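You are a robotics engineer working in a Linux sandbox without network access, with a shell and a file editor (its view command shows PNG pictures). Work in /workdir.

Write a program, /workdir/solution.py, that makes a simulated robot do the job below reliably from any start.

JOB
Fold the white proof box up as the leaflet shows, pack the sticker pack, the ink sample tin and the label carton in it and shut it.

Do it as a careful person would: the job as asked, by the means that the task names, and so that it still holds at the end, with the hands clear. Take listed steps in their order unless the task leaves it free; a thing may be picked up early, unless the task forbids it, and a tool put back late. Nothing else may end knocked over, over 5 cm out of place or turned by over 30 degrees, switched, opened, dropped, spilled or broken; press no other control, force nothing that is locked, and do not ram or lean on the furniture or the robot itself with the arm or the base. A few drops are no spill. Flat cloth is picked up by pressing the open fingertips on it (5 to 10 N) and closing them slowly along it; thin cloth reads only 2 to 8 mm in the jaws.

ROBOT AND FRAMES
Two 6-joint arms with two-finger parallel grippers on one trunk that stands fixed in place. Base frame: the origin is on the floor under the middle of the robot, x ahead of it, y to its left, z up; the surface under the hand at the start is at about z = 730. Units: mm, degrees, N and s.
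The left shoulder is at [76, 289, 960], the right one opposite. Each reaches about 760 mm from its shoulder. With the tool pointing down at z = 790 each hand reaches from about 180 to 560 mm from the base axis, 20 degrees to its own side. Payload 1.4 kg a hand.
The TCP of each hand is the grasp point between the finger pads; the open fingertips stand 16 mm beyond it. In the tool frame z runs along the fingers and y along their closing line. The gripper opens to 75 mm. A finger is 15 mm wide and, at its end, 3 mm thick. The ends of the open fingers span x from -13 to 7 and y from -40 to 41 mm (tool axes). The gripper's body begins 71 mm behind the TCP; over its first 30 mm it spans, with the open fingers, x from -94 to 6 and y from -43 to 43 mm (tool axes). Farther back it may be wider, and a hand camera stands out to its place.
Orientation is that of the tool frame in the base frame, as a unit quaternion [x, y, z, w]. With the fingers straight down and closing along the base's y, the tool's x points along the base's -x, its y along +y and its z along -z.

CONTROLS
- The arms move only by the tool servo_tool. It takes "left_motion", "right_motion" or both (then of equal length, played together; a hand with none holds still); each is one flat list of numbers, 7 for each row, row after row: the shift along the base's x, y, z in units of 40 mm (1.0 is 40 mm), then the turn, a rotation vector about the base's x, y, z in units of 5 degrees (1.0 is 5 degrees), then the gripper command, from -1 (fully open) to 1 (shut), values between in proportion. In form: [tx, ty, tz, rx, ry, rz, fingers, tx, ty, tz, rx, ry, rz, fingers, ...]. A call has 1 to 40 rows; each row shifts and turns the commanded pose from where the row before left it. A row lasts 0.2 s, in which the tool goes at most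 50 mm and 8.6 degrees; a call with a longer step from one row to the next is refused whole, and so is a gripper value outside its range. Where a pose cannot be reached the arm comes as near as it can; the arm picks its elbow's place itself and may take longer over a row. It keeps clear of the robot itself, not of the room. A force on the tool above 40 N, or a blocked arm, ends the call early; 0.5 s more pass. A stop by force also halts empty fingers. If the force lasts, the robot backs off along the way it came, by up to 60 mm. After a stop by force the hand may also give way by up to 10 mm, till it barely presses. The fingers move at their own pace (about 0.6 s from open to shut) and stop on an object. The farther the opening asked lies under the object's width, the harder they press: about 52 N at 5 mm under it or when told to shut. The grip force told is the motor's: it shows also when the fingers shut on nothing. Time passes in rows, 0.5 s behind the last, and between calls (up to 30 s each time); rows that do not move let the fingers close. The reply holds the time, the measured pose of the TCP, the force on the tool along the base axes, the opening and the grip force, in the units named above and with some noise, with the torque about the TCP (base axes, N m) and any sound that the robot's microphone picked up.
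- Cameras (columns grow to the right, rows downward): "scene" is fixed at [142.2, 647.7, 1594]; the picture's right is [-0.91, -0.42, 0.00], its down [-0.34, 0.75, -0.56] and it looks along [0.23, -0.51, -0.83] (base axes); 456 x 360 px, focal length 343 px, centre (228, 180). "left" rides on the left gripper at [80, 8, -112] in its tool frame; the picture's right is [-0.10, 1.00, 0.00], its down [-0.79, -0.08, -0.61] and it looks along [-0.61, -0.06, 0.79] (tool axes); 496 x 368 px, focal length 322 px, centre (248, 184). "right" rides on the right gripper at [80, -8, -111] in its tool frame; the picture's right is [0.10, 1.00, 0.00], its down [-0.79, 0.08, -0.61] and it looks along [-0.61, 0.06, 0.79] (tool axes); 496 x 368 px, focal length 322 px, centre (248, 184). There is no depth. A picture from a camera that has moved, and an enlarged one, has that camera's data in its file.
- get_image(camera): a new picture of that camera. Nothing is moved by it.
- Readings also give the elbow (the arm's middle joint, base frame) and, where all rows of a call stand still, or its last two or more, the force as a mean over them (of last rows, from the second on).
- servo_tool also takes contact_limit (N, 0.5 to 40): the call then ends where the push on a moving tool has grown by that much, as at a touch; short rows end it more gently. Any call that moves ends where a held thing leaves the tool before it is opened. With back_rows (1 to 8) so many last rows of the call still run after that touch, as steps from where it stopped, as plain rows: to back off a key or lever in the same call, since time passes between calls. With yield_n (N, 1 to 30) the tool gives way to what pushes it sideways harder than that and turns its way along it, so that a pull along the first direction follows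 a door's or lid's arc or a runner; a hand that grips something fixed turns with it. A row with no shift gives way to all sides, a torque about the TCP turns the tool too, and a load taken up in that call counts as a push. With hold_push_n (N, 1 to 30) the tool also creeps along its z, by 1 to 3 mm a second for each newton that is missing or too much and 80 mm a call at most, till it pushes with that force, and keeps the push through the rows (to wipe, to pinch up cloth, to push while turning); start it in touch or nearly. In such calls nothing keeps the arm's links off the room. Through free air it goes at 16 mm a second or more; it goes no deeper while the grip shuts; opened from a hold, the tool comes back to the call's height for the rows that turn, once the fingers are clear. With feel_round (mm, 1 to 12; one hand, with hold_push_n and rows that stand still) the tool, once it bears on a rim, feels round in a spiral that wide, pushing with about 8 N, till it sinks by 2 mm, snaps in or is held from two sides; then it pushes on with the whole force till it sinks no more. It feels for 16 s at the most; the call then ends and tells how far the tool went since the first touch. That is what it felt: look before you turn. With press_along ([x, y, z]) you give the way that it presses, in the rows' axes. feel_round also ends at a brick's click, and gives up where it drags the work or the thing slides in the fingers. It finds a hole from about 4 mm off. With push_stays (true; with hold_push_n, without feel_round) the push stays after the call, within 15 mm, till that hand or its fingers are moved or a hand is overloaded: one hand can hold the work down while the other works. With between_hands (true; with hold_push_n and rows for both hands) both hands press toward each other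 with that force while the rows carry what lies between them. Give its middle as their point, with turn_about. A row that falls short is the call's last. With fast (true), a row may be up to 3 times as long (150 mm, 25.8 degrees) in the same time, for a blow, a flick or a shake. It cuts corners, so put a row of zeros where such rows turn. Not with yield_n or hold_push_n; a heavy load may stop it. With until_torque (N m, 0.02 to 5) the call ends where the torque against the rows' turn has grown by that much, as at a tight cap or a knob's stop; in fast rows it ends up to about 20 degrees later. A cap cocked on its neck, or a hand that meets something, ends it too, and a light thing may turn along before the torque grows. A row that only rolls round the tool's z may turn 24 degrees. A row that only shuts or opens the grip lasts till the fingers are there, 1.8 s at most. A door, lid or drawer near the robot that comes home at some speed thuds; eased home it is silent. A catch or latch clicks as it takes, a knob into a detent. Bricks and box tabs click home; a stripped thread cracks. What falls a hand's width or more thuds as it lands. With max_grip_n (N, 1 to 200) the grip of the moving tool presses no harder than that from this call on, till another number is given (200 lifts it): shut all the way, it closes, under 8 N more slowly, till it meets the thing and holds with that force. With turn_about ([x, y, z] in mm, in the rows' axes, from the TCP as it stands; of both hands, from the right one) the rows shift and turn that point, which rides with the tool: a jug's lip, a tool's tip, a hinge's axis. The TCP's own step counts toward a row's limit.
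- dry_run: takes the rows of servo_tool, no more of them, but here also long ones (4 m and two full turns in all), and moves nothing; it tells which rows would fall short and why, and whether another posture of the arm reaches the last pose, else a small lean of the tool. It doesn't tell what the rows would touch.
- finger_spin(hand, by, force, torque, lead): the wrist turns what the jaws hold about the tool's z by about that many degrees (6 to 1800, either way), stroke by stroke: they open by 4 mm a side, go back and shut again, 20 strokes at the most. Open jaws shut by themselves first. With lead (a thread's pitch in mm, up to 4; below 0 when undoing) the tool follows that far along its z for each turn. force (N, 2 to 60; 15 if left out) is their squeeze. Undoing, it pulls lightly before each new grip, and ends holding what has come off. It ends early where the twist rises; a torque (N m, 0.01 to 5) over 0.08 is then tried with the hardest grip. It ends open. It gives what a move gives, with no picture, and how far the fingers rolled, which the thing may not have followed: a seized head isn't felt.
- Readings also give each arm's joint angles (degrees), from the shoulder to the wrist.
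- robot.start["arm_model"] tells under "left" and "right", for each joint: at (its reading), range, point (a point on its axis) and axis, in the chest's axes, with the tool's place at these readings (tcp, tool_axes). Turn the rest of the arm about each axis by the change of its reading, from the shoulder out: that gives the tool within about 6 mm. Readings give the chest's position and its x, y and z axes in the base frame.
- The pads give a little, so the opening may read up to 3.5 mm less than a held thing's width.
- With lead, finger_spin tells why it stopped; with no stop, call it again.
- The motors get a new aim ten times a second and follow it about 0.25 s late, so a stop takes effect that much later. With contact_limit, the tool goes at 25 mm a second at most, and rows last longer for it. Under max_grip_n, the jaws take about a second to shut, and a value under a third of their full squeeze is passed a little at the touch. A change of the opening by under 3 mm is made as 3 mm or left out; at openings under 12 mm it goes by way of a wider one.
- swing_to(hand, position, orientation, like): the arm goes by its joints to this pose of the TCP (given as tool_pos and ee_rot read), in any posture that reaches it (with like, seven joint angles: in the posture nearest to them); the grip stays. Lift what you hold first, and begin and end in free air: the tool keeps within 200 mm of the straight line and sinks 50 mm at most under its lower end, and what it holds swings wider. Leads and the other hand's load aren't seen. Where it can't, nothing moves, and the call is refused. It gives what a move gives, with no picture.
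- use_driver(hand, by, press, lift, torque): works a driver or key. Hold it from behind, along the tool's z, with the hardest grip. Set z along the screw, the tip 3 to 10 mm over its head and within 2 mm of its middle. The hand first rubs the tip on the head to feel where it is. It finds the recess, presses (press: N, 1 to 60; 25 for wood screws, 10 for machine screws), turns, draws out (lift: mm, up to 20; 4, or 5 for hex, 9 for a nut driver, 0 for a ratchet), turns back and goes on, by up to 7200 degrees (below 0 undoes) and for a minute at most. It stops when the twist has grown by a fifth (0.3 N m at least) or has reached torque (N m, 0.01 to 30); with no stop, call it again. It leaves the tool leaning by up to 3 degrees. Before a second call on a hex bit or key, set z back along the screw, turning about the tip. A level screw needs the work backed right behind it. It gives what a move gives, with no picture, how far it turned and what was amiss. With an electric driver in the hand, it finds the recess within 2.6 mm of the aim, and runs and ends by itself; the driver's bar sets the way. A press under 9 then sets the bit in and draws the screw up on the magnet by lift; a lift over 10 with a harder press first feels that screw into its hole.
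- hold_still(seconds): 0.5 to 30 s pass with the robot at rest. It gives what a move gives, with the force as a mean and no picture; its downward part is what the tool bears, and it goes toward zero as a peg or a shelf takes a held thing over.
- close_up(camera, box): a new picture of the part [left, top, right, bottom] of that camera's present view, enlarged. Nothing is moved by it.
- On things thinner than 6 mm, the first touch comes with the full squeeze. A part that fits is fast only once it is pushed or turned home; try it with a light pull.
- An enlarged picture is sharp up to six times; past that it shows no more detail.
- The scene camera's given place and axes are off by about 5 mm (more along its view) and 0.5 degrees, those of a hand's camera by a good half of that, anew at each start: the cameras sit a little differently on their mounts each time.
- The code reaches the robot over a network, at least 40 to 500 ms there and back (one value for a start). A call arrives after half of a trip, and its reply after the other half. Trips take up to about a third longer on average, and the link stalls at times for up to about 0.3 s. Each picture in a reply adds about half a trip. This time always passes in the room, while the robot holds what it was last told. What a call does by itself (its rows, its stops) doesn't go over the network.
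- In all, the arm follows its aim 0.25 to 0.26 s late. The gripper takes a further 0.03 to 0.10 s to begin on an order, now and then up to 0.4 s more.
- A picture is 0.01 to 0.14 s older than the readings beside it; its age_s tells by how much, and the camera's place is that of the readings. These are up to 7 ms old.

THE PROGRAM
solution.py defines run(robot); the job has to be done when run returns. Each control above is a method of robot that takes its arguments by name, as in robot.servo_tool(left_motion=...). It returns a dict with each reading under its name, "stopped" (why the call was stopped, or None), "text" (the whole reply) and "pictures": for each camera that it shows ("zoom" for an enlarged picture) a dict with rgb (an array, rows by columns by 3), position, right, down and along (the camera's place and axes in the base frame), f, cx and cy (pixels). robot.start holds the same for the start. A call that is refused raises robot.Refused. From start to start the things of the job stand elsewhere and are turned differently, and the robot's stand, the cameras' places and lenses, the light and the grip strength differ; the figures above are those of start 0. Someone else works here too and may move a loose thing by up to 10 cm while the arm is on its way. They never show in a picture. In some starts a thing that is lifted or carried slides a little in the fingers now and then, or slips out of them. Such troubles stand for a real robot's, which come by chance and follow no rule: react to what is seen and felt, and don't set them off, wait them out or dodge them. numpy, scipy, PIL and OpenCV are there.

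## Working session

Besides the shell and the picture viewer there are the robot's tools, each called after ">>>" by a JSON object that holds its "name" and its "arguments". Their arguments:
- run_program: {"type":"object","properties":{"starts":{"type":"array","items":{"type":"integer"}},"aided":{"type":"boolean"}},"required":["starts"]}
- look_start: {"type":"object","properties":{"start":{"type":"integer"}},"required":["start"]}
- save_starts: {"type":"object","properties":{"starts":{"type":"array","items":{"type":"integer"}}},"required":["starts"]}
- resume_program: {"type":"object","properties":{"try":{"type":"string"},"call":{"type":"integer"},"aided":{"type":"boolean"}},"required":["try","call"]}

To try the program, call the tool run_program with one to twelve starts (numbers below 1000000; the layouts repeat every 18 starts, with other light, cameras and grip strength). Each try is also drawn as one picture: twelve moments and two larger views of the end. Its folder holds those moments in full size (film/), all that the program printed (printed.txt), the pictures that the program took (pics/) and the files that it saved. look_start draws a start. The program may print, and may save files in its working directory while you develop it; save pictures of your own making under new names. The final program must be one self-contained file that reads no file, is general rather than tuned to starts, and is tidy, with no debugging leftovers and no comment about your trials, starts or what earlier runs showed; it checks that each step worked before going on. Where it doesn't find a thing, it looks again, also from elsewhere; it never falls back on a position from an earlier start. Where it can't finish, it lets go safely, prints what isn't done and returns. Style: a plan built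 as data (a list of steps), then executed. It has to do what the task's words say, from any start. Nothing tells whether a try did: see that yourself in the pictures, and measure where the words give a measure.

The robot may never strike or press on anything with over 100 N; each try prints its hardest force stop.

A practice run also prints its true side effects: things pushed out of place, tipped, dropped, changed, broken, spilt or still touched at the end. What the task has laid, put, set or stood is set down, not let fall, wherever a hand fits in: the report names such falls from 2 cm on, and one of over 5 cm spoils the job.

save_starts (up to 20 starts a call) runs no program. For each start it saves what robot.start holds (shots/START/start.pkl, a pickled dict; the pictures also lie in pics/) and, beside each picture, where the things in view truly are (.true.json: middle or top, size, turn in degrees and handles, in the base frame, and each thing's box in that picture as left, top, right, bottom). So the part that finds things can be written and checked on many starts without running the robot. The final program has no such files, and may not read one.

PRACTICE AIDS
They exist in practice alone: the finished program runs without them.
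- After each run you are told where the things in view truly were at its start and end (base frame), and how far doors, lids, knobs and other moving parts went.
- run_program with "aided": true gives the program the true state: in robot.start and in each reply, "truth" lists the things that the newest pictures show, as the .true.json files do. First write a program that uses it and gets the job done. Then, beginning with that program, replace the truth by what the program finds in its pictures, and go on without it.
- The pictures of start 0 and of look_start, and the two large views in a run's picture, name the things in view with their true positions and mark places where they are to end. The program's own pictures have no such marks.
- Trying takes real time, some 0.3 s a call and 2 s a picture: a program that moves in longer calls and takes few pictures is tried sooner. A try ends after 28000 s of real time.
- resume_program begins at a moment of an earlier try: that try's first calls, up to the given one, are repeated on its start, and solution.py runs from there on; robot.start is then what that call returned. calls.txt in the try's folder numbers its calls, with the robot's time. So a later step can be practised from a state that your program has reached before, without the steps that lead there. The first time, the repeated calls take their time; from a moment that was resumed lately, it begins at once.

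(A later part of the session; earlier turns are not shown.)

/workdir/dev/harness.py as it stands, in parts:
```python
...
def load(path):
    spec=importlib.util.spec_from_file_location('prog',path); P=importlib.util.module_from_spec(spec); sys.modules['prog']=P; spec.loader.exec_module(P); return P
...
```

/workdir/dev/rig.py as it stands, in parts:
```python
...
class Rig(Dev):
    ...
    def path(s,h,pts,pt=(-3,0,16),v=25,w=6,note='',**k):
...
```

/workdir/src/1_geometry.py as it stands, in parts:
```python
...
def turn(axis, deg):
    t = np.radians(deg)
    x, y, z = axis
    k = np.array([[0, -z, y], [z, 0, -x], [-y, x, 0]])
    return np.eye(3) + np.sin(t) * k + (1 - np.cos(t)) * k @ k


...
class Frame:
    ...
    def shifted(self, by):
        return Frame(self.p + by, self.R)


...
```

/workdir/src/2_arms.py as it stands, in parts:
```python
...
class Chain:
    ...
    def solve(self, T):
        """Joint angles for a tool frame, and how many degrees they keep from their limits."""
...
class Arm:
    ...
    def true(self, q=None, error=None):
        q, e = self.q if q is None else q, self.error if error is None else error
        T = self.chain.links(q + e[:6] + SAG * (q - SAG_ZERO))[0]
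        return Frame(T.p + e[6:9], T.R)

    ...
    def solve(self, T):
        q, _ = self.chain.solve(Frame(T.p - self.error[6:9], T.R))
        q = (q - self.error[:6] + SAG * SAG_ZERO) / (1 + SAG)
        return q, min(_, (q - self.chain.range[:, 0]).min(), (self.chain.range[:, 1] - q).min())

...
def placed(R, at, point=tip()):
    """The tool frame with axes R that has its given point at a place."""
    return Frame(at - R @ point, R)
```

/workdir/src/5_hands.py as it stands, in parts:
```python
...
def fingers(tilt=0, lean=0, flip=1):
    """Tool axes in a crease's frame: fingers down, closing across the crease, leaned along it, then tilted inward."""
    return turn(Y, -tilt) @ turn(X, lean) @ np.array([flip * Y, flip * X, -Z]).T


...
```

View /tmp/m.png

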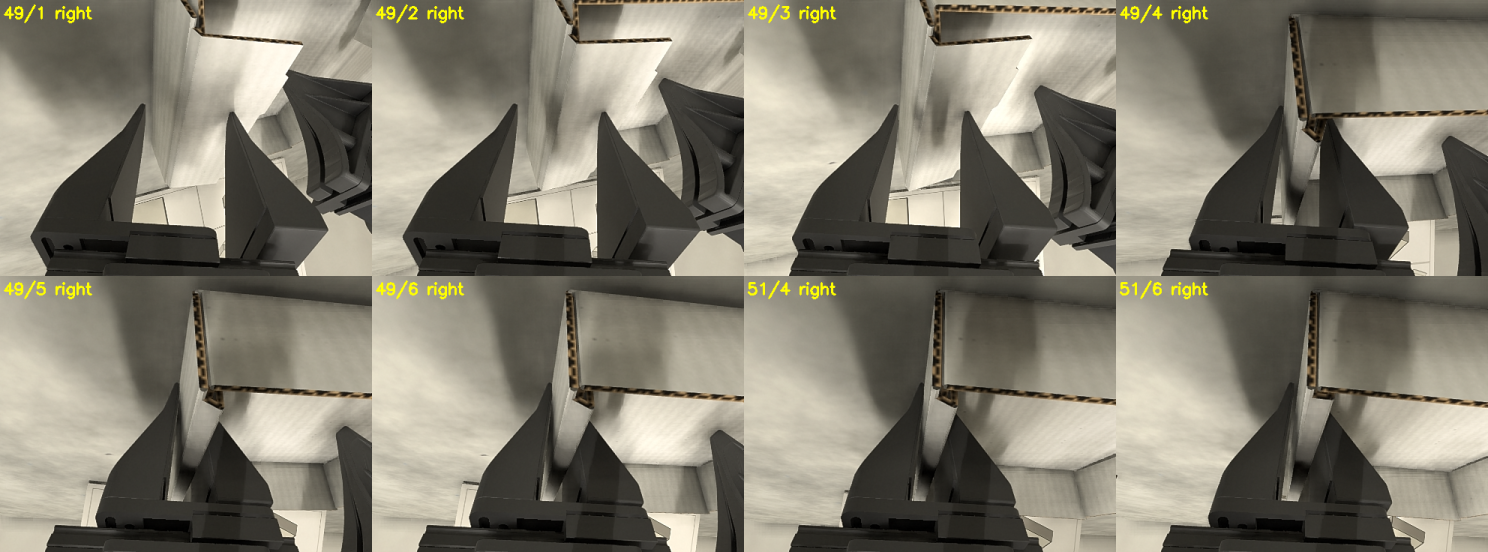

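```bash
cd /workdir; cat > /tmp/t8.py <<'E'
import sys; sys.path.insert(0,'/workdir/dev')
from lib import *
for s in range(18):
    st=pickle.load(open(f'/workdir/shots/{s}/start.pkl','rb')); th={}
    for c in ['scene','left','right']:
        for t in json.load(open(f'/workdir/shots/{s}/pics/000_{c}.true.json'))['things']: th[t['name']]=t
    out=[]
    for name in ITEMS:
        t=th.get(name)
        if not t: out.append('?'); continue
        best=None
        for h in('right','left'):
          a=Arm(st,h)
          for tilt in sorted(range(-45,46,5),key=abs):
            for lean in sorted(range(-45,46,5),key=abs):
                for yaw in ((90,270) if 'tin' not in name else range(0,360,30)):
                    R=turn(Z,t['yaw']+yaw)@fingers(tilt,lean); T=placed(R,vec(*t['centre'][:2],743))
                    if min(a.solve(T)[1],a.solve(T.shifted(60*Z))[1])>3:
                        c=(abs(tilt),abs(lean),h[0])
                        if best is None or c<best: best=c
                if best and best[:2]<=(abs(tilt),abs(lean)): break
            if best and best[0]<=abs(tilt): break
        out.append(f"({t['centre'][0]:.0f},{t['centre'][1]:.0f},{t['yaw']:.0f}) {best}")
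    print(s,*out,sep=' | ')
E
python3 /tmp/t8.py
```

```text
0 | (461,-77,-172) (0, 0, 'r') | (464,-165,-175) (0, 0, 'r') | (480,-254,-179) (0, 0, 'r')
1 | (481,-272,86) (0, 0, 'r') | (394,-257,83) (0, 0, 'r') | (304,-255,79) (0, 0, 'r')
2 | (495,-217,105) (0, 0, 'r') | (408,-229,102) (0, 0, 'r') | (322,-256,98) (0, 0, 'r')
3 | (485,-334,-37) (0, 0, 'r') | (546,-270,-40) (0, 0, 'r') | (597,-196,-44) (0, 25, 'r')
4 | (724,-247,71) (25, 45, 'r') | (645,-210,68) (0, 30, 'r') | (558,-185,64) (0, 10, 'r')
5 | (542,-231,101) (0, 0, 'r') | (454,-239,98) (0, 0, 'r') | (366,-262,94) (0, 0, 'r')
6 | (417,-124,-167) (0, 0, 'r') | (428,-211,-170) (0, 0, 'r') | (453,-298,-174) (0, 0, 'r')
7 | (390,-270,167) (0, 0, 'r') | (361,-353,164) (0, 0, 'r') | (344,-442,160) (0, 0, 'r')
8 | (408,-102,131) (0, 0, 'r') | (336,-153,128) (0, 0, 'l') | (271,-215,124) (0, 0, 'r')
9 | (500,-378,29) (0, 0, 'r') | (466,-297,26) (0, 0, 'r') | (419,-220,22) (0, 0, 'r')
10 | (514,-198,161) (0, 0, 'r') | (476,-277,158) (0, 0, 'r') | (450,-364,154) (0, 0, 'r')
11 | (423,-231,-158) (0, 0, 'r') | (447,-316,-161) (0, 0, 'r') | (485,-399,-165) (0, 0, 'r')
12 | (351,-285,-76) (0, 0, 'r') | (438,-273,-79) (0, 0, 'r') | (525,-247,-83) (0, 0, 'r')
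13 | (306,-268,-82) (0, 0, 'r') | (394,-265,-85) (0, 0, 'r') | (483,-249,-89) (0, 0, 'r')
14 | (419,-212,-62) (0, 0, 'r') | (502,-180,-65) (0, 0, 'r') | (580,-134,-69) (10, 0, 'r')
15 | (386,-317,-71) (0, 0, 'r') | (472,-298,-74) (0, 0, 'r') | (556,-265,-78) (0, 0, 'r')
16 | (530,-173,-135) (0, 5, 'r') | (585,-242,-138) (0, 0, 'r') | (651,-303,-142) (0, 35, 'r')
17 | (351,-342,24) (0, 0, 'r') | (324,-258,21) (0, 0, 'r') | (283,-177,17) (0, 0, 'r')
```

```bash
cd /workdir; ls; ls src dev | head -100; wc -l src/*.py dev/ops.py dev/harness.py dev/lib.py dev/mock.py; cat build.py
```

```text
build.py
dev
pics
runs
shots
solution.py
src
start0
dev:
__pycache__
an.py
base.py
built
cal.pkl
cal2.pkl
calfit.py
calrun.py
core.py
devjob.py
harness.py
kin.py
lib.py
mock.py
old
ops.py
rig.py
show.py
t.sh
tail.sh
vis.py
x_survey.py

src:
0_head.py
1_geometry.py
2_arms.py
3_box.py
4a_vision.py
4b_survey.py
5_hands.py
6_eyes.py
    9 src/0_head.py
   80 src/1_geometry.py
  164 src/2_arms.py
   94 src/3_box.py
  235 src/4a_vision.py
  101 src/4b_survey.py
  175 src/5_hands.py
   76 src/6_eyes.py
  476 dev/ops.py
   83 dev/harness.py
   32 dev/lib.py
   29 dev/mock.py
 1554 total
"""build.py            -> solution.py, self-contained
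   build.py FILE       -> development stub that runs FILE's go(j, tap) on a snapshot of the sources"""
import glob,sys,os
code='\n\n'.join(open(f).read() for f in sorted(glob.glob('/workdir/src/[0-9]*.py')))
if len(sys.argv)==1:
    open('/workdir/solution.py','w').write(code)
else:
    os.makedirs('/workdir/dev/built',exist_ok=True)
    path='/workdir/dev/built/prog_%03d.py'%len(glob.glob('/workdir/dev/built/prog_*.py')); open(path,'w').write(code)
    open('/workdir/solution.py','w').write(f"import sys; sys.path.insert(0,'/workdir/dev')\nfrom harness import *\nP=load('{path}')\nfrom prog import *\n"+open(sys.argv[1]).read())
```

```bash
cd /workdir; cat src/0_head.py src/1_geometry.py src/2_arms.py src/3_box.py
```

```text
"""Folds the white proof box as its leaflet shows, packs the three things in it and shuts it."""
import re
from itertools import chain, product

import cv2
import numpy as np
from scipy.ndimage import uniform_filter1d
from scipy.optimize import least_squares
from scipy.spatial.transform import Rotation as Rot
# ---------------------------------------------------------------- geometry

X, Y, Z = np.eye(3)
TABLE = 730.0


class Trouble(Exception):
    """A step cannot be done as planned."""


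class OutOfReach(Trouble):
    """No posture of the arm serves."""


def vec(*a):
    return np.array(a, float)


def unit(v):
    return v / np.linalg.norm(v)


def turn(axis, deg):
    t = np.radians(deg)
    x, y, z = axis
    k = np.array([[0, -z, y], [z, 0, -x], [-y, x, 0]])
    return np.eye(3) + np.sin(t) * k + (1 - np.cos(t)) * k @ k


def rotvec(R):
    return np.degrees(Rot.from_matrix(R).as_rotvec())


def from_rotvec(v):
    n = np.linalg.norm(v)
    return turn(v / n, n) if n > 1e-9 else np.eye(3)


def cis(deg):
    return np.exp(1j * np.radians(deg))


def cos(deg):
    return np.cos(np.radians(deg))


def sin(deg):
    return np.sin(np.radians(deg))


def wrap(deg):
    return (deg + 180) % 360 - 180


class Frame:
    """A place and axes; maps local points to the frame's parent."""

    def __init__(self, p=(0, 0, 0), R=np.eye(3)):
        self.p, self.R = np.array(p, float), R

    def __call__(self, pts):
        return np.asarray(pts, float) @ self.R.T + self.p

    def __mul__(self, other):
        return Frame(self(other.p), self.R @ other.R)

    def inv(self):
        return Frame(-self.R.T @ self.p, self.R.T)

    def shifted(self, by):
        return Frame(self.p + by, self.R)


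def planar(x, y, yaw, z=TABLE):
    return Frame((x, y, z), turn(Z, yaw))


def about(point, axis, deg):
    R = turn(axis, deg)
    return Frame(point - R @ point, R)
# ---------------------------------------------------------------- arms

JOINTS = [0, 1, 3, 4, 5, 6]
STIFFNESS = vec(80, 80, 80, 10, 10, 10)          # N m per radian
FRICTION = vec(.15, .6, .4, .5, .2, .1)          # degrees by which a moving joint trails
SAG = vec(-.15, -.27, -.89, -1.1, .14, 0) / 50   # unread bending per degree of posture
SAG_ZERO = vec(40, 20, 95, 55, 90, 0)
MOST_LEAD = 115                                  # mm by which the aim may lie beyond the tool without a stop
STRETCHED = vec(0, 0, 90, 0, 90, 0)


class Chain:
    """Forward and inverse kinematics of one arm as its motors read it."""

    def __init__(self, start, hand):
        m = start['arm_model'][hand]
        chest = vec(0, 0, 960)
        self.at = np.array(m['at'])[JOINTS]
        self.range = np.array(m['range'])[JOINTS]
        self.points = np.array(m['point'])[JOINTS] + chest
        self.axes = np.array([unit(np.array(a)) for a in np.array(m['axis'])[JOINTS]])
        self.tool = Frame(m['tcp'] + chest, Rot.from_matrix(np.array(m['tool_axes']).T).as_matrix())
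        self.tool, self.points, self.axes = self.links(STRETCHED)
        self.at, self.axes = STRETCHED, np.round(self.axes)
        self.wrist = self.tool.inv()(vec(self.points[4, 0], *self.points[5, 1:]))

    def links(self, q):
        """The tool's frame, and each joint's point and axis."""
        F, points, axes = Frame(), [], []
        for p, a, d in zip(self.points, self.axes, q - self.at):
            points.append(F(p))
            axes.append(F.R @ a)
            F = F * about(p, a, d)
        return F * self.tool, np.array(points), np.array(axes)

    def solve(self, T):
        """Joint angles for a tool frame, and how many degrees they keep from their limits."""
        P, A = self.points, self.axes
        w = T(self.wrist) - P[0]
        az = np.arctan2(w[1], w[0])
        M = turn(Z, -np.degrees(az)) @ T.R @ self.tool.R.T
        pitch, side, roll = np.arctan2(-M[2, 0], M[0, 0]), np.arcsin(np.clip(M[1, 0], -1, 1)), np.arctan2(-M[1, 2], M[1, 1])
        plane = (P[:, 0] - P[0, 0]) + 1j * (P[:, 2] - P[0, 2])
        upper, fore = plane[2] - plane[1], plane[3] - plane[2]
        d = np.hypot(w[0], w[1]) + 1j * w[2] - (P[4, 0] - P[3, 0]) * np.exp(-1j * pitch) - plane[1]
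        c = (abs(d) ** 2 + abs(upper) ** 2 - abs(fore) ** 2) / (2 * abs(d) * abs(upper))
        elbow = abs(upper) * np.exp(1j * (np.angle(d) + np.arccos(np.clip(c, -1, 1))))
        q2, q23 = -np.angle(elbow / upper), -np.angle((d - elbow) / fore)
        q = STRETCHED + wrap(np.degrees([az * A[0, 2], q2, q23 - q2, pitch - q23, side * A[4, 2], roll * A[5, 0]]))
        stretch = (abs(upper) + abs(fore) - abs(d) - 4) / 2
        return q, min((q - self.range[:, 0]).min(), (self.range[:, 1] - q).min(), stretch)


class Way:
    """One leg of a motion: where the tool goes, its opening, and the forces it is to put on things there."""

    def __init__(self, tool=None, width=None, push=(), twist=(0, 0, 0), rows=None, speed=25, by_joints=False):
        self.twist = 1000 * np.array(twist, float)
        self.tool, self.width, self.push, self.rows, self.speed, self.by_joints = tool, width, push, rows, speed, by_joints


class Arm:
    """One arm: its true pose from the readings, and rows that make up for its soft, sticky joints."""

    def __init__(self, start, hand):
        self.hand, self.chain = hand, Chain(start, hand)
        self.error = np.zeros(15)       # joint offsets, shift of the foot, shift and turn of the camera; learnt from pictures
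        self.read(start)
        p = start['pictures'][hand]
        axes = Rot.from_matrix(np.array([p['right'], p['down'], p['along']]).T).as_matrix()
        self.mount = self.told.inv() * Frame(p['position'], axes)
        self.width = self.opening
        self.resync()

    def read(self, reply):
        h = self.hand
        self.q = np.array(reply[h + '_joint angles'])[JOINTS]
        self.told = Frame(reply[h + '_tool_pos'], Rot.from_quat(reply[h + '_ee_rot']).as_matrix())
        self.opening, self.force = reply[h + '_gripper_width'], np.array(reply[h + '_contact_force'])
        self.torque, self.squeeze = np.array(reply[h + '_wrist_torque']), reply[h + '_gripper_force']

    def resync(self):
        """After a stop the robot's aim is where the tool stands."""
        self.command, self.goal, self.wrench = self.told, self.q.copy(), np.zeros(6)
        self.slide, self.extra, self.lost = np.zeros(6), np.zeros(6), False

    def lose(self, aim, rows):
        """After a row that fell short the robot's aim lies somewhere near that row's end."""
        self.resync()
        for row in np.array(rows):
            aim = Frame(aim.p + 40 * row[:3], from_rotvec(5 * row[3:6]) @ aim.R)
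        self.command, self.lost = aim, True

    def true(self, q=None, error=None):
        q, e = self.q if q is None else q, self.error if error is None else error
        T = self.chain.links(q + e[:6] + SAG * (q - SAG_ZERO))[0]
        return Frame(T.p + e[6:9], T.R)

    def camera(self, q, error=None):
        e = self.error if error is None else error
        return self.true(q, e) * Frame(self.mount.p + e[9:12], self.mount.R @ from_rotvec(e[12:]))

    def miss(self, T):
        return np.linalg.norm(self.true()(tip()) - T(tip()))

    def solve(self, T):
        q, _ = self.chain.solve(Frame(T.p - self.error[6:9], T.R))
        q = (q - self.error[:6] + SAG * SAG_ZERO) / (1 + SAG)
        return q, min(_, (q - self.chain.range[:, 0]).min(), (self.chain.range[:, 1] - q).min())

    def rows(self, ways):
        out, before = [], dict(vars(self))
        for way in ways:
            q0, T0, w0 = self.goal, self.true(self.goal), self.wrench
            T1 = T0 if way.tool is None else way.tool
            q1, w1 = self.solve(T1)[0], np.r_[0, 0, 0, way.twist]
            for at, force in way.push:
                w1 += np.r_[force, np.cross(T1.R @ at, force)]
            swing = rotvec(T1.R @ T0.R.T)
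            n = way.rows or int(np.ceil(max(1, np.linalg.norm(T1.p - T0.p) / way.speed, np.linalg.norm(swing) / min(7.5, way.speed / 4),
                                            np.linalg.norm((w1 - w0)[:3]) / 4)))
            if way.width is not None:
                self.width = way.width
            for f in np.arange(1, n + 1) / n:
                q, margin = (q0 + f * (q1 - q0), 9) if way.by_joints else self.solve(
                    Frame(T0.p + f * (T1.p - T0.p), from_rotvec(f * swing) @ T0.R))
                if margin < -2:
                    vars(self).update(before)
                    raise OutOfReach(f'the {self.hand} hand does not reach')
                out += self.step(q, w0 + f * (w1 - w0))
        return out

    def load(self, q, wrench):
        """How far each joint's aim has to lie ahead for a force and torque, and how far the tool's aim then does."""
        T, P, A = self.chain.links(q)
        load = (np.cross(A, T.p - P) @ wrench[:3] + A @ wrench[3:]) / 1000 / STIFFNESS
        return np.degrees(load), np.linalg.norm(load @ np.cross(A, T.p - P))

    def step(self, q, wrench):
        load, lead = self.load(q, wrench)
        load *= min(1, MOST_LEAD / (1e-9 + lead))
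        pressing = (np.abs(load) > 1) & (np.abs(q - self.goal) < .6)
        self.slide = np.where(pressing, np.sign(load), np.clip(self.slide + (q - self.goal) / .15, -1, 1))
        self.goal, self.wrench = q, wrench
        T = self.chain.links(np.clip(q + self.extra + FRICTION * self.slide + load, *(self.chain.range + (.5, -.5)).T))[0]
        shift, swing = T.p - self.command.p, rotvec(T.R @ self.command.R.T)
        n = int(np.ceil(max(1, np.linalg.norm(shift) / 49, np.linalg.norm(swing) / 8.4)))
        self.command = T
        return [[*shift / 40 / n, *swing / 5 / n, float(np.clip(1 - self.width / 37.5, -1, 1))]] * n

    def insist(self, gain=.8):
        """Under a load that is not known well: aim farther by what the joints still miss."""
        most = np.degrees(vec(5, 9, 7, 3, 3, 2) / STIFFNESS)
        self.extra = np.clip(self.extra + gain * (self.goal - self.q), -most, most)


def tip(side=0, width=0):
    """The end of a finger (side 1 or -1), or the point between both, in the tool frame."""
    return vec(-3, side * width / 2, 16)


def placed(R, at, point=tip()):
    """The tool frame with axes R that has its given point at a place."""
    return Frame(at - R @ point, R)
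# ---------------------------------------------------------------- the box

MID = 1.5
HINGES = {  # panel: parent, point of the crease in the flat blank, way out from it, length
    'left side': (None, (-91.5, 0), (-1, 0), 48.6),
    'right side': (None, (91.5, 0), (1, 0), 48.6),
    'left front ear': ('left side', (-116, -83.2), (0, -1), 58.5),
    'right front ear': ('right side', (116, -83.2), (0, -1), 58.5),
    'left back ear': ('left side', (-116, 83.2), (0, 1), 56.8),
    'right back ear': ('right side', (116, 83.2), (0, 1), 56.8),
    'front wall': (None, (0, -86.6), (0, -1), 50.1),
    'wall top': ('front wall', (0, -136.7), (0, -1), 6.7),
    'inner wall': ('wall top', (0, -143.4), (0, -1), 46),
    'back wall': (None, (0, 86.5), (0, 1), 49.9),
    'lid': ('back wall', (0, 136.4), (0, 1), 163.1),
    'lid flap': ('lid', (0, 299.5), (0, 1), 40.7),
    'left lid wing': ('lid', (-86.8, 232), (-1, 0), 41.2),
    'right lid wing': ('lid', (86.8, 232), (1, 0), 41.2),
}
HALVES = {  # the right half of each panel's outline in the flat blank, or the whole of a right panel
    None: [(91.5, -86.6), (91.5, 86.5)],
    'side': [(91.5, -83.3), (140.1, -83.3), (140.1, 83.3), (91.5, 83.3)],
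    'front ear': [(93.4, -83.2), (93.4, -141.7), (127.8, -141.7), (138.6, -121), (138.6, -83.2)],
    'back ear': [(138.6, 83.2), (138.6, 120), (128.3, 140), (93.4, 140), (93.4, 83.2)],
    'front wall': [(91.4, -136.7), (91.4, -86.6)],
    'wall top': [(87.6, -143.4), (88, -136.7)],
    'inner wall': [(32.3, -189.4), (34, -192.6), (65, -192.6), (66.7, -189.4), (85, -189.4), (87.6, -143.4)],
    'back wall': [(91, 86.5), (91, 136.4)],
    'lid': [(86.8, 136.4), (86.8, 299.5)],
    'lid flap': [(82, 299.5), (69.3, 340.2)],
    'lid wing': [(86.8, 142), (95, 144.7), (103, 150.4), (113, 162), (121, 173.5), (128, 188), (128, 275.7), (86.8, 291.3)],
}


def outline(name):
    """A panel's corners, counter-clockwise."""
    if name in HALVES:
        half = np.array(HALVES[name])
        return np.r_[half, half[::-1] * (-1, 1)]
    side, kind = name.split(' ', 1)
    return np.array(HALVES[kind]) if side == 'right' else np.array(HALVES[kind])[::-1] * (-1, 1)


def along_edges(corners, step):
    return np.concatenate([np.linspace(a, b, 1 + int(np.linalg.norm(b - a) / step), endpoint=False)
                           for a, b in zip(corners, np.roll(corners, -1, 0))])


def lineage(name):
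    """The creases that carry a panel."""
    return [] if name is None else [name, *lineage(HINGES[name][0])]


PANELS = [None, *HINGES]
CARRIES = np.array([[hinge in lineage(name) for hinge in HINGES] for name in PANELS])
RIMS = {name: np.insert(along_edges(outline(name), 12), 2, MID, axis=1) for name in HINGES}


class Box:
    """Where the blank lies and how far each crease is folded."""

    def __init__(self, pose, angle=None):
        self.pose, self.angle = vec(*pose), angle or dict.fromkeys(HINGES, 0.0)
        self.panels = {None: planar(*pose)}

    def frame(self):
        return self.panels[None]

    def panel(self, name):
        """Maps the flat blank's points of a panel to where they are."""
        if name not in self.panels:
            parent, at, out, _ = HINGES[name]
            self.panels[name] = self.panel(parent) * about(vec(*at, MID), (out[1], -out[0], 0), self.angle[name])
        return self.panels[name]

    def crease(self, name):
        """On the parent's underside: x out over the crease, y along it, z to the inner face."""
        parent, at, out, _ = HINGES[name]
        out = vec(*out, 0)
        return self.panel(parent) * Frame((*at, 0), np.array([out, (-out[1], out[0], 0), Z]).T)

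    def moved(self, pose):
        return Box(pose, self.angle)

    def bent(self, angles):
        return Box(self.pose, {**self.angle, **angles})

    def raised(self, but=()):
        """Points on the rims of the panels that stand up."""
        points = np.concatenate([self.panel(name)(RIMS[name]) for name in HINGES if name not in but])
        return points[points[:, 2] > TABLE + 8]

    def height(self):
        return self.raised()[:, 2].max(initial=TABLE + 52) - TABLE
```

```bash
cd /workdir; cat src/4a_vision.py src/4b_survey.py
```

```text
# ---------------------------------------------------------------- seeing the box

SLOT = [(31.5, -81.3), (31.5, -76.7), (68, -76.7), (68, -81.3)]
SHEET_CORNER, SHEET_SCALE = vec(-150, -200), 4


def draw_sheet():
    """The flat blank as a raster of panel numbers, 255 where there is no card."""
    sheet = np.full((550 * SHEET_SCALE, 300 * SHEET_SCALE), 255, np.uint8)
    for i, name in enumerate(PANELS):
        cv2.fillPoly(sheet, [np.int32(np.rint((outline(name) - SHEET_CORNER) * SHEET_SCALE))], i)
    return sheet


SHEET = draw_sheet()


def panel_at(points):
    i = np.clip(np.rint((points[..., :2] - SHEET_CORNER) * SHEET_SCALE), 0, np.array(SHEET.shape[::-1]) - 1).astype(int)
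    return SHEET[i[..., 1], i[..., 0]]


def edge_samples():
    """Spots along the blank's cut edges and creases: panel, place, way out of the panel, and whether it is a crease."""
    found = []
    loops = [*((i, outline(name)) for i, name in enumerate(PANELS)), (0, np.array(SLOT)), (0, np.array(SLOT)[::-1] * (-1, 1))]
    for i, corners in loops:
        for a, b in zip(corners, np.roll(corners, -1, 0)):
            n, out = int(np.linalg.norm(b - a) / 5), unit(b - a)[::-1] * (1, -1)
            for spot in a + (b - a) * (np.arange(n)[:, None] + .5) / max(n, 1):
                beside = panel_at(spot + out)
                crease = i > 0 and beside == PANELS.index(HINGES[PANELS[i]][0])
                if crease or beside in (255, i):
                    found.append((i, *spot, MID, *out, 0, crease))
    found = np.array(found)
    return found[:, 0].astype(int), found[:, 1:4], found[:, 4:7], found[:, 7] > 0


EDGE_PANEL, EDGE_SPOT, EDGE_OUT, EDGE_CREASE = edge_samples()


def marks(box, picture):
    """The box's edges that a camera should see: places, tangents (dark on their left), panels, and whether the dark side is known."""
    frames, eye = [box.panel(name) for name in PANELS], picture.camera.p
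    R, origin = np.array([F.R for F in frames]), np.array([F.p for F in frames])
    spot = np.einsum('nij,nj->ni', R[EDGE_PANEL], EDGE_SPOT) + origin[EDGE_PANEL]
    out, up = np.einsum('nij,nj->ni', R[EDGE_PANEL], EDGE_OUT), R[EDGE_PANEL, :, 2]
    ray = eye - spot
    far = np.linalg.norm(ray, axis=1)
    facing, ahead = (ray * up).sum(1) / far, (ray * out).sum(1) / far
    face = np.where(facing > 0, 1, -1)[:, None] * up
    cut = ~EDGE_CREASE & (2 * MID * ahead * picture.f / far > .7)
    folded = vec(0, *box.angle.values())[EDGE_PANEL] > 35
    near = np.where(EDGE_CREASE, folded & (np.abs(facing) > .15), cut | (np.abs(facing) > .1))
    beyond = cut & (2 * MID * ahead * picture.f / far > 1.6) & (spot[:, 2] > TABLE + 6)
    inward = np.where(EDGE_CREASE & (facing > 0), MID, 0)[:, None] * out
    P = np.r_[(spot + MID * face - inward)[near], (spot - MID * face)[beyond]]
    dark = np.r_[np.where(cut[:, None], -face, out)[near], face[beyond]]
    T = np.cross(up, out)
    T = np.r_[T[near], T[beyond]]
    T *= np.sign((np.cross(P - eye, T) * dark).sum(1))[:, None]
    panel = np.r_[EDGE_PANEL[near], EDGE_PANEL[beyond]]
    signed = np.r_[(cut | (~EDGE_CREASE & (face[:, 2] > .85)))[near], beyond[beyond]]

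    local, lens = np.einsum('pji,pnj->pni', R, P - origin[:, None]), np.einsum('pji,pj->pi', R, eye - origin)[:, None]
    index, hidden = np.arange(len(PANELS))[:, None], False
    for level in (0, 2 * MID):
        t = (level - local[..., 2]) / (lens[..., 2] - local[..., 2] + 1e-9)
        hit = panel_at(local + t[..., None] * (lens - local)) == index
        hidden |= (hit & (t > .004) & (t < 1) & (index != panel)).any(0)
    return P[~hidden], T[~hidden], panel[~hidden], signed[~hidden]


def sample(image, at):
    return cv2.remap(image, at[..., 0].astype(np.float32), at[..., 1].astype(np.float32), cv2.INTER_LINEAR)


class Picture:
    """A hand camera's picture, its edges, and where the camera was."""

    def __init__(self, arm, picture):
        self.arm, self.q, self.camera = arm, arm.q.copy(), arm.camera(arm.q)
        self.rgb, self.f, self.centre = picture['rgb'], picture['f'], vec(picture['cx'], picture['cy']) - .5
        grey = self.rgb.min(2).astype(np.float32)
        robot = np.uint8(cv2.GaussianBlur(grey, (0, 0), 1.5) < .36 * np.percentile(grey, 90))
        robot = cv2.dilate(cv2.morphologyEx(robot, cv2.MORPH_OPEN, np.ones((9, 9))), np.ones((11, 11)))
        self.clear = np.pad(np.float32(robot == 0)[2:-2, 2:-2], 2)
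        shade = np.log(cv2.GaussianBlur(grey, (0, 0), .8) + 10)
        self.slope = np.dstack([cv2.Sobel(shade, cv2.CV_32F, *d) * self.clear / 8 for d in ((1, 0), (0, 1))])
        self.spread = {}

    def pixels(self, points):
        d = (points - self.camera.p) @ self.camera.R
        return self.centre + self.f * d[..., :2] / np.maximum(d[..., 2:], 1e-3)

    def normals(self, P, T):
        n = np.cross(P - self.camera.p, T) @ self.camera.R[:, :2]
        return n / np.linalg.norm(n, axis=-1, keepdims=True)

    def shows(self, points):
        return sample(self.clear, np.clip(self.pixels(points), -9, 999)[None])[0] > .99

    def evidence(self, P, T, signed, reach):
        """How much better than by chance edges run within so many pixels of these marks."""
        if reach not in self.spread:
            gx, gy = np.moveaxis(self.slope, 2, 0)
            strong = [np.clip((-gx * cos(a) - gy * sin(a) - np.abs(gx * sin(a) - gy * cos(a)) - .006) / .025, 0, 1) for a in np.arange(16) * 22.5]
            strong += [np.maximum(a, b) for a, b in zip(strong[:8], strong[8:])]
            wide = [cv2.blur(cv2.dilate(np.float32(s), np.ones((reach | 1,) * 2)), (reach | 1,) * 2) for s in strong]
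            self.spread[reach] = np.float16([(w - cv2.blur(w, (8 * reach + 15,) * 2) - .15) * self.clear for w in wide])
        at = np.clip(np.rint(self.pixels(P)), 0, np.array(self.clear.shape[::-1]) - 1).astype(int)
        n = self.normals(P, T)
        k = np.rint(np.arctan2(n[..., 1], n[..., 0]) * 8 / np.pi).astype(int) % 16
        return self.spread[reach][np.where(signed, k, 16 + k % 8), at[..., 1], at[..., 0]].sum(-1, dtype=float)

    def match(self, P, T, signed, reach):
        """For each mark: the image normal, how many pixels along it the edge lies, and how plain that edge is."""
        n, steps = self.normals(P, T), np.arange(-reach - .5, reach + .6, .5)
        g = sample(self.slope, self.pixels(P)[:, None] + steps[:, None] * n[:, None])
        across, along = -(g * n[:, None]).sum(2), g[..., 0] * n[:, 1:] - g[..., 1] * n[:, :1]
        rise = np.where(signed[:, None], across, np.abs(across)) - .7 * np.abs(along)
        peak = (rise[:, 1:-1] >= rise[:, :-2]) & (rise[:, 1:-1] >= rise[:, 2:])
        k = 1 + (peak * np.minimum(rise, .03 + .1 * rise)[:, 1:-1] * (1 - .5 * (steps[1:-1] / reach) ** 2)).argmax(1)
        before, top, after = (rise[np.arange(len(k)), k + d] for d in (-1, 0, 1))
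        offset = steps[k] + .25 * np.clip((after - before) / np.maximum(2 * top - before - after, 1e-6), -1, 1)
        return n, offset, np.clip((top - .006) / .02, 0, 1) * peak.any(1)


def search_pose(box, pictures, span, swing, step, but=(), keep=1):
    """The best poses of the box within a span of millimetres and a swing of degrees."""
    grid = np.arange(-span, span + .1, step)
    shifts = np.array([(x, y, 0) for x in grid for y in grid])
    loose = CARRIES[:, [name in but for name in HINGES]].any(1)
    rated = []
    for yaw in np.arange(-swing, swing + .1, step / 2.5):
        trial, score = box.moved(box.pose + (0, 0, yaw)), 0
        for picture in pictures:
            P, T, panel, signed = marks(trial, picture)
            use = np.flatnonzero(~loose[panel])[::1 + int(step > 3) + int(step > 6)]
            reach = int(round(1.5 * step * picture.f / np.linalg.norm(picture.camera.p - box.frame().p)))
            score = score + picture.evidence(P[use] + shifts[:, None], T[use], signed[use], min(reach, 15))
        rated += [(score[i], trial.pose + shifts[i]) for i in np.argsort(-score)[:keep]]
    best = []
    for _, pose in sorted(rated, key=lambda r: -r[0]):
        if len(best) < keep and all(np.linalg.norm((pose - other) * (1, 1, 2.5)) > 3 * step for other in best):
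            best.append(pose)
    return best


def search_angles(box, pictures, options):
    """The one among these settings of creases that the pictures bear out best."""
    def score(angles):
        trial = box.bent(angles)
        return sum(picture.evidence(P, T, signed, 3) for picture in pictures for P, T, _, signed in [marks(trial, picture)])
    return max(options, key=score)


class Fit:
    """The box's pose and angles and the cameras' places, refined until the model's edges lie on the pictures'."""

    def __init__(self, box, pictures, pose=(8, 8, 3), angles=0, camera=(1.2, .25), reaches=(5, 4, 3, 2, 2)):
        self.box, self.pictures = box.moved(box.pose), pictures
        cameras, size = [picture.camera for picture in pictures], 3 + len(HINGES)
        prior = np.r_[pose, np.broadcast_to(angles, len(HINGES)), np.tile(np.repeat(camera, 3), len(pictures))].clip(1e-3) ** -2.
        x = np.zeros(len(prior))
        for reach in reaches:
            self.rows = [self.equations(picture, reach) for picture in pictures]
            J = np.concatenate([np.c_[Jb, np.kron(np.eye(len(pictures))[i], Jc)] for i, (Jb, Jc, *_) in enumerate(self.rows)])
            offset, plain, self.panel = (np.concatenate([row[k] for row in self.rows]) for k in (2, 3, 4))
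            step = np.zeros_like(x)
            for _ in range(4):
                weight = .5 * plain / (1 + ((offset - J @ step) / (.3 * reach)) ** 2) ** 2
                H = J.T @ (J * weight[:, None]) + np.diag(prior)
                step = np.linalg.solve(H, J.T @ (weight * offset) - prior * x)
            x += step
            self.box = box.moved(box.pose + x[:3]).bent({name: box.angle[name] + a for name, a in zip(HINGES, x[3:size])})
            for picture, C, d in zip(pictures, cameras, x[size:].reshape(-1, 6)):
                picture.camera = C * Frame(d[:3], from_rotvec(d[3:]))
        self.matched = plain * (np.abs(offset - J @ step) < 1.2)
        self.information, self.doubt = H[-6:, -6:], np.sqrt(np.diag(np.linalg.inv(H)))
        self.cameras = [picture.camera for picture in pictures]
        for picture, C in zip(pictures, cameras):
            picture.camera = C

    def equations(self, picture, reach):
        """How each mark's pixel moves with the box and with the camera, where its edge is seen, how plainly, and its panel."""
        P, T, panel, signed = marks(self.box, picture)
        seen = picture.shows(P)
        if not seen.any():
            return np.zeros((0, 3 + len(HINGES))), np.zeros((0, 6)), np.zeros(0), np.zeros(0), np.zeros(0, int)
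        P, T, panel, signed = P[seen], T[seen], panel[seen], signed[seen]
        n, offset, plain = picture.match(P, T, signed, reach)
        d = (P - picture.camera.p) @ picture.camera.R
        local = picture.f * np.c_[n, -(n * d[:, :2]).sum(1) / d[:, 2]] / d[:, 2:]
        g = local @ picture.camera.R.T
        creases = [self.box.crease(name) for name in HINGES]
        turns = np.array([(np.cross(-C.R[:, 1], P - C(MID * Z)) * g).sum(1) for C in creases]).T * CARRIES[panel]
        yaw = (np.cross(Z, P - self.box.frame().p) * g).sum(1)
        return np.c_[g[:, :2], np.radians(np.c_[yaw, turns])], -np.c_[local, np.radians(np.cross(d, local))], offset, plain, panel

    def share(self, name=None):
        """The share of the marks in view that lie on edges: of the whole box, or of what a crease carries."""
        own = np.ones(len(self.panel), bool) if name is None else CARRIES[self.panel, list(HINGES).index(name)]
        return self.matched[own].sum() / (own.sum() + 5)


def sight(box, picture, span, swing, step):
    """Looks for the flat blank with a camera whose place is only roughly known; None if it is not there."""
    fits = [Fit(box.moved(pose), [picture], pose=(0, 0, 0), camera=(15, 3), reaches=(12, 9, 7, 5, 4, 3, 2, 2))
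            for pose in search_pose(box, [picture], span, swing, step, keep=6)]
    best = max(fits, key=lambda fit: fit.matched.sum() * fit.share())
    return best if best.share() > .6 and best.matched.sum() > 50 else None


ERROR_SIZES = vec(.5, .7, .7, 4, 4, 4, 15, 8, 8, 3, 3, 2, .3, .3, .3)


def calibrate(arms, pose, sightings):
    """Sets the arms' errors so that all sightings agree on one pose of the blank, and returns that pose."""
    slack = np.diag(np.repeat((.35, .08), 3) ** 2)
    weights = [np.linalg.cholesky(np.linalg.inv(np.linalg.inv(fit.information) + slack)).T for fit in sightings]
    seen = [fit.box.frame().inv() * fit.cameras[0] for fit in sightings]

    def misfit(x):
        errors, blank, out = x[3:].reshape(len(arms), -1), planar(*x[:3]), []
        for fit, W, C in zip(sightings, weights, seen):
            picture = fit.pictures[0]
            D = (blank * C).inv() * picture.arm.camera(picture.q, errors[arms.index(picture.arm)])
            r = W @ np.r_[D.p, np.degrees((D.R - D.R.T)[[2, 0, 1], [1, 2, 0]] / 2)]
            out.append(r / (1 + r @ r / 16) ** .25)
        return np.r_[np.concatenate(out), (errors / ERROR_SIZES).ravel()]
    x = least_squares(misfit, np.r_[pose, np.concatenate([arm.error for arm in arms])], x_scale=np.r_[9, 9, 2, np.tile(ERROR_SIZES, len(arms))], max_nfev=12).x
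    for arm, error in zip(arms, x[3:].reshape(len(arms), -1)):
        arm.error = error
    return x[:3]
# ---------------------------------------------------------------- seeing the table and what stands on it

BOARD_FLOOR, BOARD_RIM = TABLE + 9, TABLE + 15
LEAFLET_HEIGHT, LEAFLET_LEAN = 270, 14
ITEMS = {  # length, width (0: round), height, hue, least saturation, place in the box
    'sticker pack': ((80, 50, 20), (41, 70), .55, (-34, 28)),
    'ink sample tin': ((52, 0, 28), (-25, 8), .55, (44, 26)),
    'label carton': ((75, 45, 26), (195, 245), .35, (10, -31)),
}


def edge_profile(pictures, points, tangent, signed, skip):
    """For each of these points on the table: how many pictures show an edge through it."""
    score = sum(picture.evidence(points[..., None, :], tangent, np.array(signed), 3) for picture in pictures)
    return np.where(skip(points), 0, score)


def near_blank(box, points):
    local = box.frame().inv()(points)
    return np.any([panel_at(local + 8 * vec(cos(a), sin(a), 0)) != 255 for a in range(0, 360, 45)], axis=0)


def table_edge(box, pictures):
    """How far ahead of the robot the table begins."""
    rated = []
    for slant in np.linspace(-.016, .016, 5):
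        x, y = np.meshgrid(np.arange(100, box.pose[0] - 60, 1.5), np.arange(-350, 560, 8.), indexing='ij')
        points = np.dstack([x + slant * (y - 200), y, 0 * x + TABLE])
        rated += zip(edge_profile(pictures, points, Y, False, lambda P: near_blank(box, P)).sum(1), x[:, 0])
    score, x = max(rated)
    return x if score > 40 else None


def leaflet_points(box, pictures):
    """Points on the face of the leaflet, which stands behind the blank and leans back."""
    rated = []
    for yaw in np.arange(-30, 30.1, .75):
        along = turn(Z, yaw) @ Y
        lines = vec(0, 100, TABLE) + np.arange(box.pose[0] + 110, 860, 2.)[:, None, None] * X + np.arange(-440, 440, 10.)[:, None] * along
        profile = edge_profile(pictures, lines, along, True, lambda P: near_blank(box, P))
        best = uniform_filter1d(profile, 36, axis=1).max(1).argmax()
        rated.append((uniform_filter1d(profile[best], 36).max(), yaw, lines[best], profile[best]))
    score, yaw, line, profile = max(rated, key=lambda r: r[0])
    if score < 1:
        return None
    total = np.cumsum(profile - .15 * score)
    first, last = np.unravel_index(np.triu(total - total[:, None]).argmax(), (len(total),) * 2)
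    up = turn(Z, yaw) @ vec(sin(LEAFLET_LEAN), 0, cos(LEAFLET_LEAN))
    return np.concatenate([line[max(first - 1, 0):last + 4:3] + h * up for h in np.arange(0, LEAFLET_HEIGHT + 1, 30)])


def colours(picture):
    """Hue, saturation and value, with the camera's colour cast taken out."""
    rgb = picture.rgb.astype(np.float32)
    cast = np.median(rgb[picture.clear > 0], axis=0)
    return cv2.split(cv2.cvtColor(cv2.GaussianBlur(rgb / cast, (0, 0), .8), cv2.COLOR_RGB2HSV))


def largest_blob(mask):
    outlines = cv2.findContours(np.uint8(mask), cv2.RETR_EXTERNAL, cv2.CHAIN_APPROX_NONE)[0]
    return max(outlines, key=cv2.contourArea)[:, 0] if outlines else np.zeros((0, 2), int)


def board_points(pictures, edge):
    """Points round the board on which the things lie."""
    grid = np.dstack(np.meshgrid(np.arange(edge - 20, 900, 3), np.arange(-600, 700, 3), BOARD_FLOOR))
    votes = 0
    for picture in pictures:
        _, saturation, value = colours(picture)
        votes = votes + sample(np.float32(np.where(saturation > .33, 1, -1) * (value > .4) * (value < 9)), np.clip(picture.pixels(grid), -9, 999))
    blob = largest_blob(cv2.morphologyEx(np.uint8(votes > 0), cv2.MORPH_OPEN, np.ones((5, 5))))
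    if len(blob) < 120:
        return None
    corners = cv2.boxPoints(cv2.minAreaRect(np.float32(grid[blob[:, 1], blob[:, 0], :2])))
    return np.insert(along_edges(corners.astype(float), 15), 2, BOARD_RIM, axis=1)


def item_corners(name, pose, floor):
    length, width, height = ITEMS[name][0]
    ring = [(a * length / 2, b * width / 2) for a, b in ((1, 1), (-1, 1), (-1, -1), (1, -1))] if width else [
        (length / 2 * cos(a), length / 2 * sin(a)) for a in range(0, 360, 15)]
    return planar(*pose, floor)([(*corner, z) for z in (height, 0) for corner in ring])


def find_item(name, picture, floor):
    """An item's pose from its coloured outline, and by how many millimetres that outline misses; None if it is not in view."""
    (length, _, height), (low, high), least, _ = ITEMS[name]
    hue, saturation, value = colours(picture)
    mask = cv2.morphologyEx(np.uint8(((hue - low) % 360 < high - low) & (saturation > least) & (value > .2)), cv2.MORPH_OPEN, np.ones((2, 2)))
    rim = largest_blob(cv2.morphologyEx(mask, cv2.MORPH_CLOSE, np.ones((7, 7)))) - .5
    if len(rim) < 50:
        return None
    ways = np.array([(cos(a), sin(a)) for a in range(0, 360, 15)]).T
    extent = (rim @ ways).max(0) + .4
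    ray = picture.camera.R @ np.r_[((rim.min(0) + rim.max(0)) / 2 - picture.centre) / picture.f, 1]
    depth = (floor + height / 2 - picture.camera.p[2]) / min(ray[2], -.1)

    def misfit(pose):
        return ((picture.pixels(item_corners(name, pose, floor)) @ ways).max(0) - extent) * depth / picture.f
    fit = min((least_squares(misfit, np.r_[(picture.camera.p + depth * ray)[:2], yaw], loss='soft_l1') for yaw in (0, 45, 90, 135)), key=lambda fit: fit.cost)
    return fit.x, np.abs(fit.fun).mean()
```

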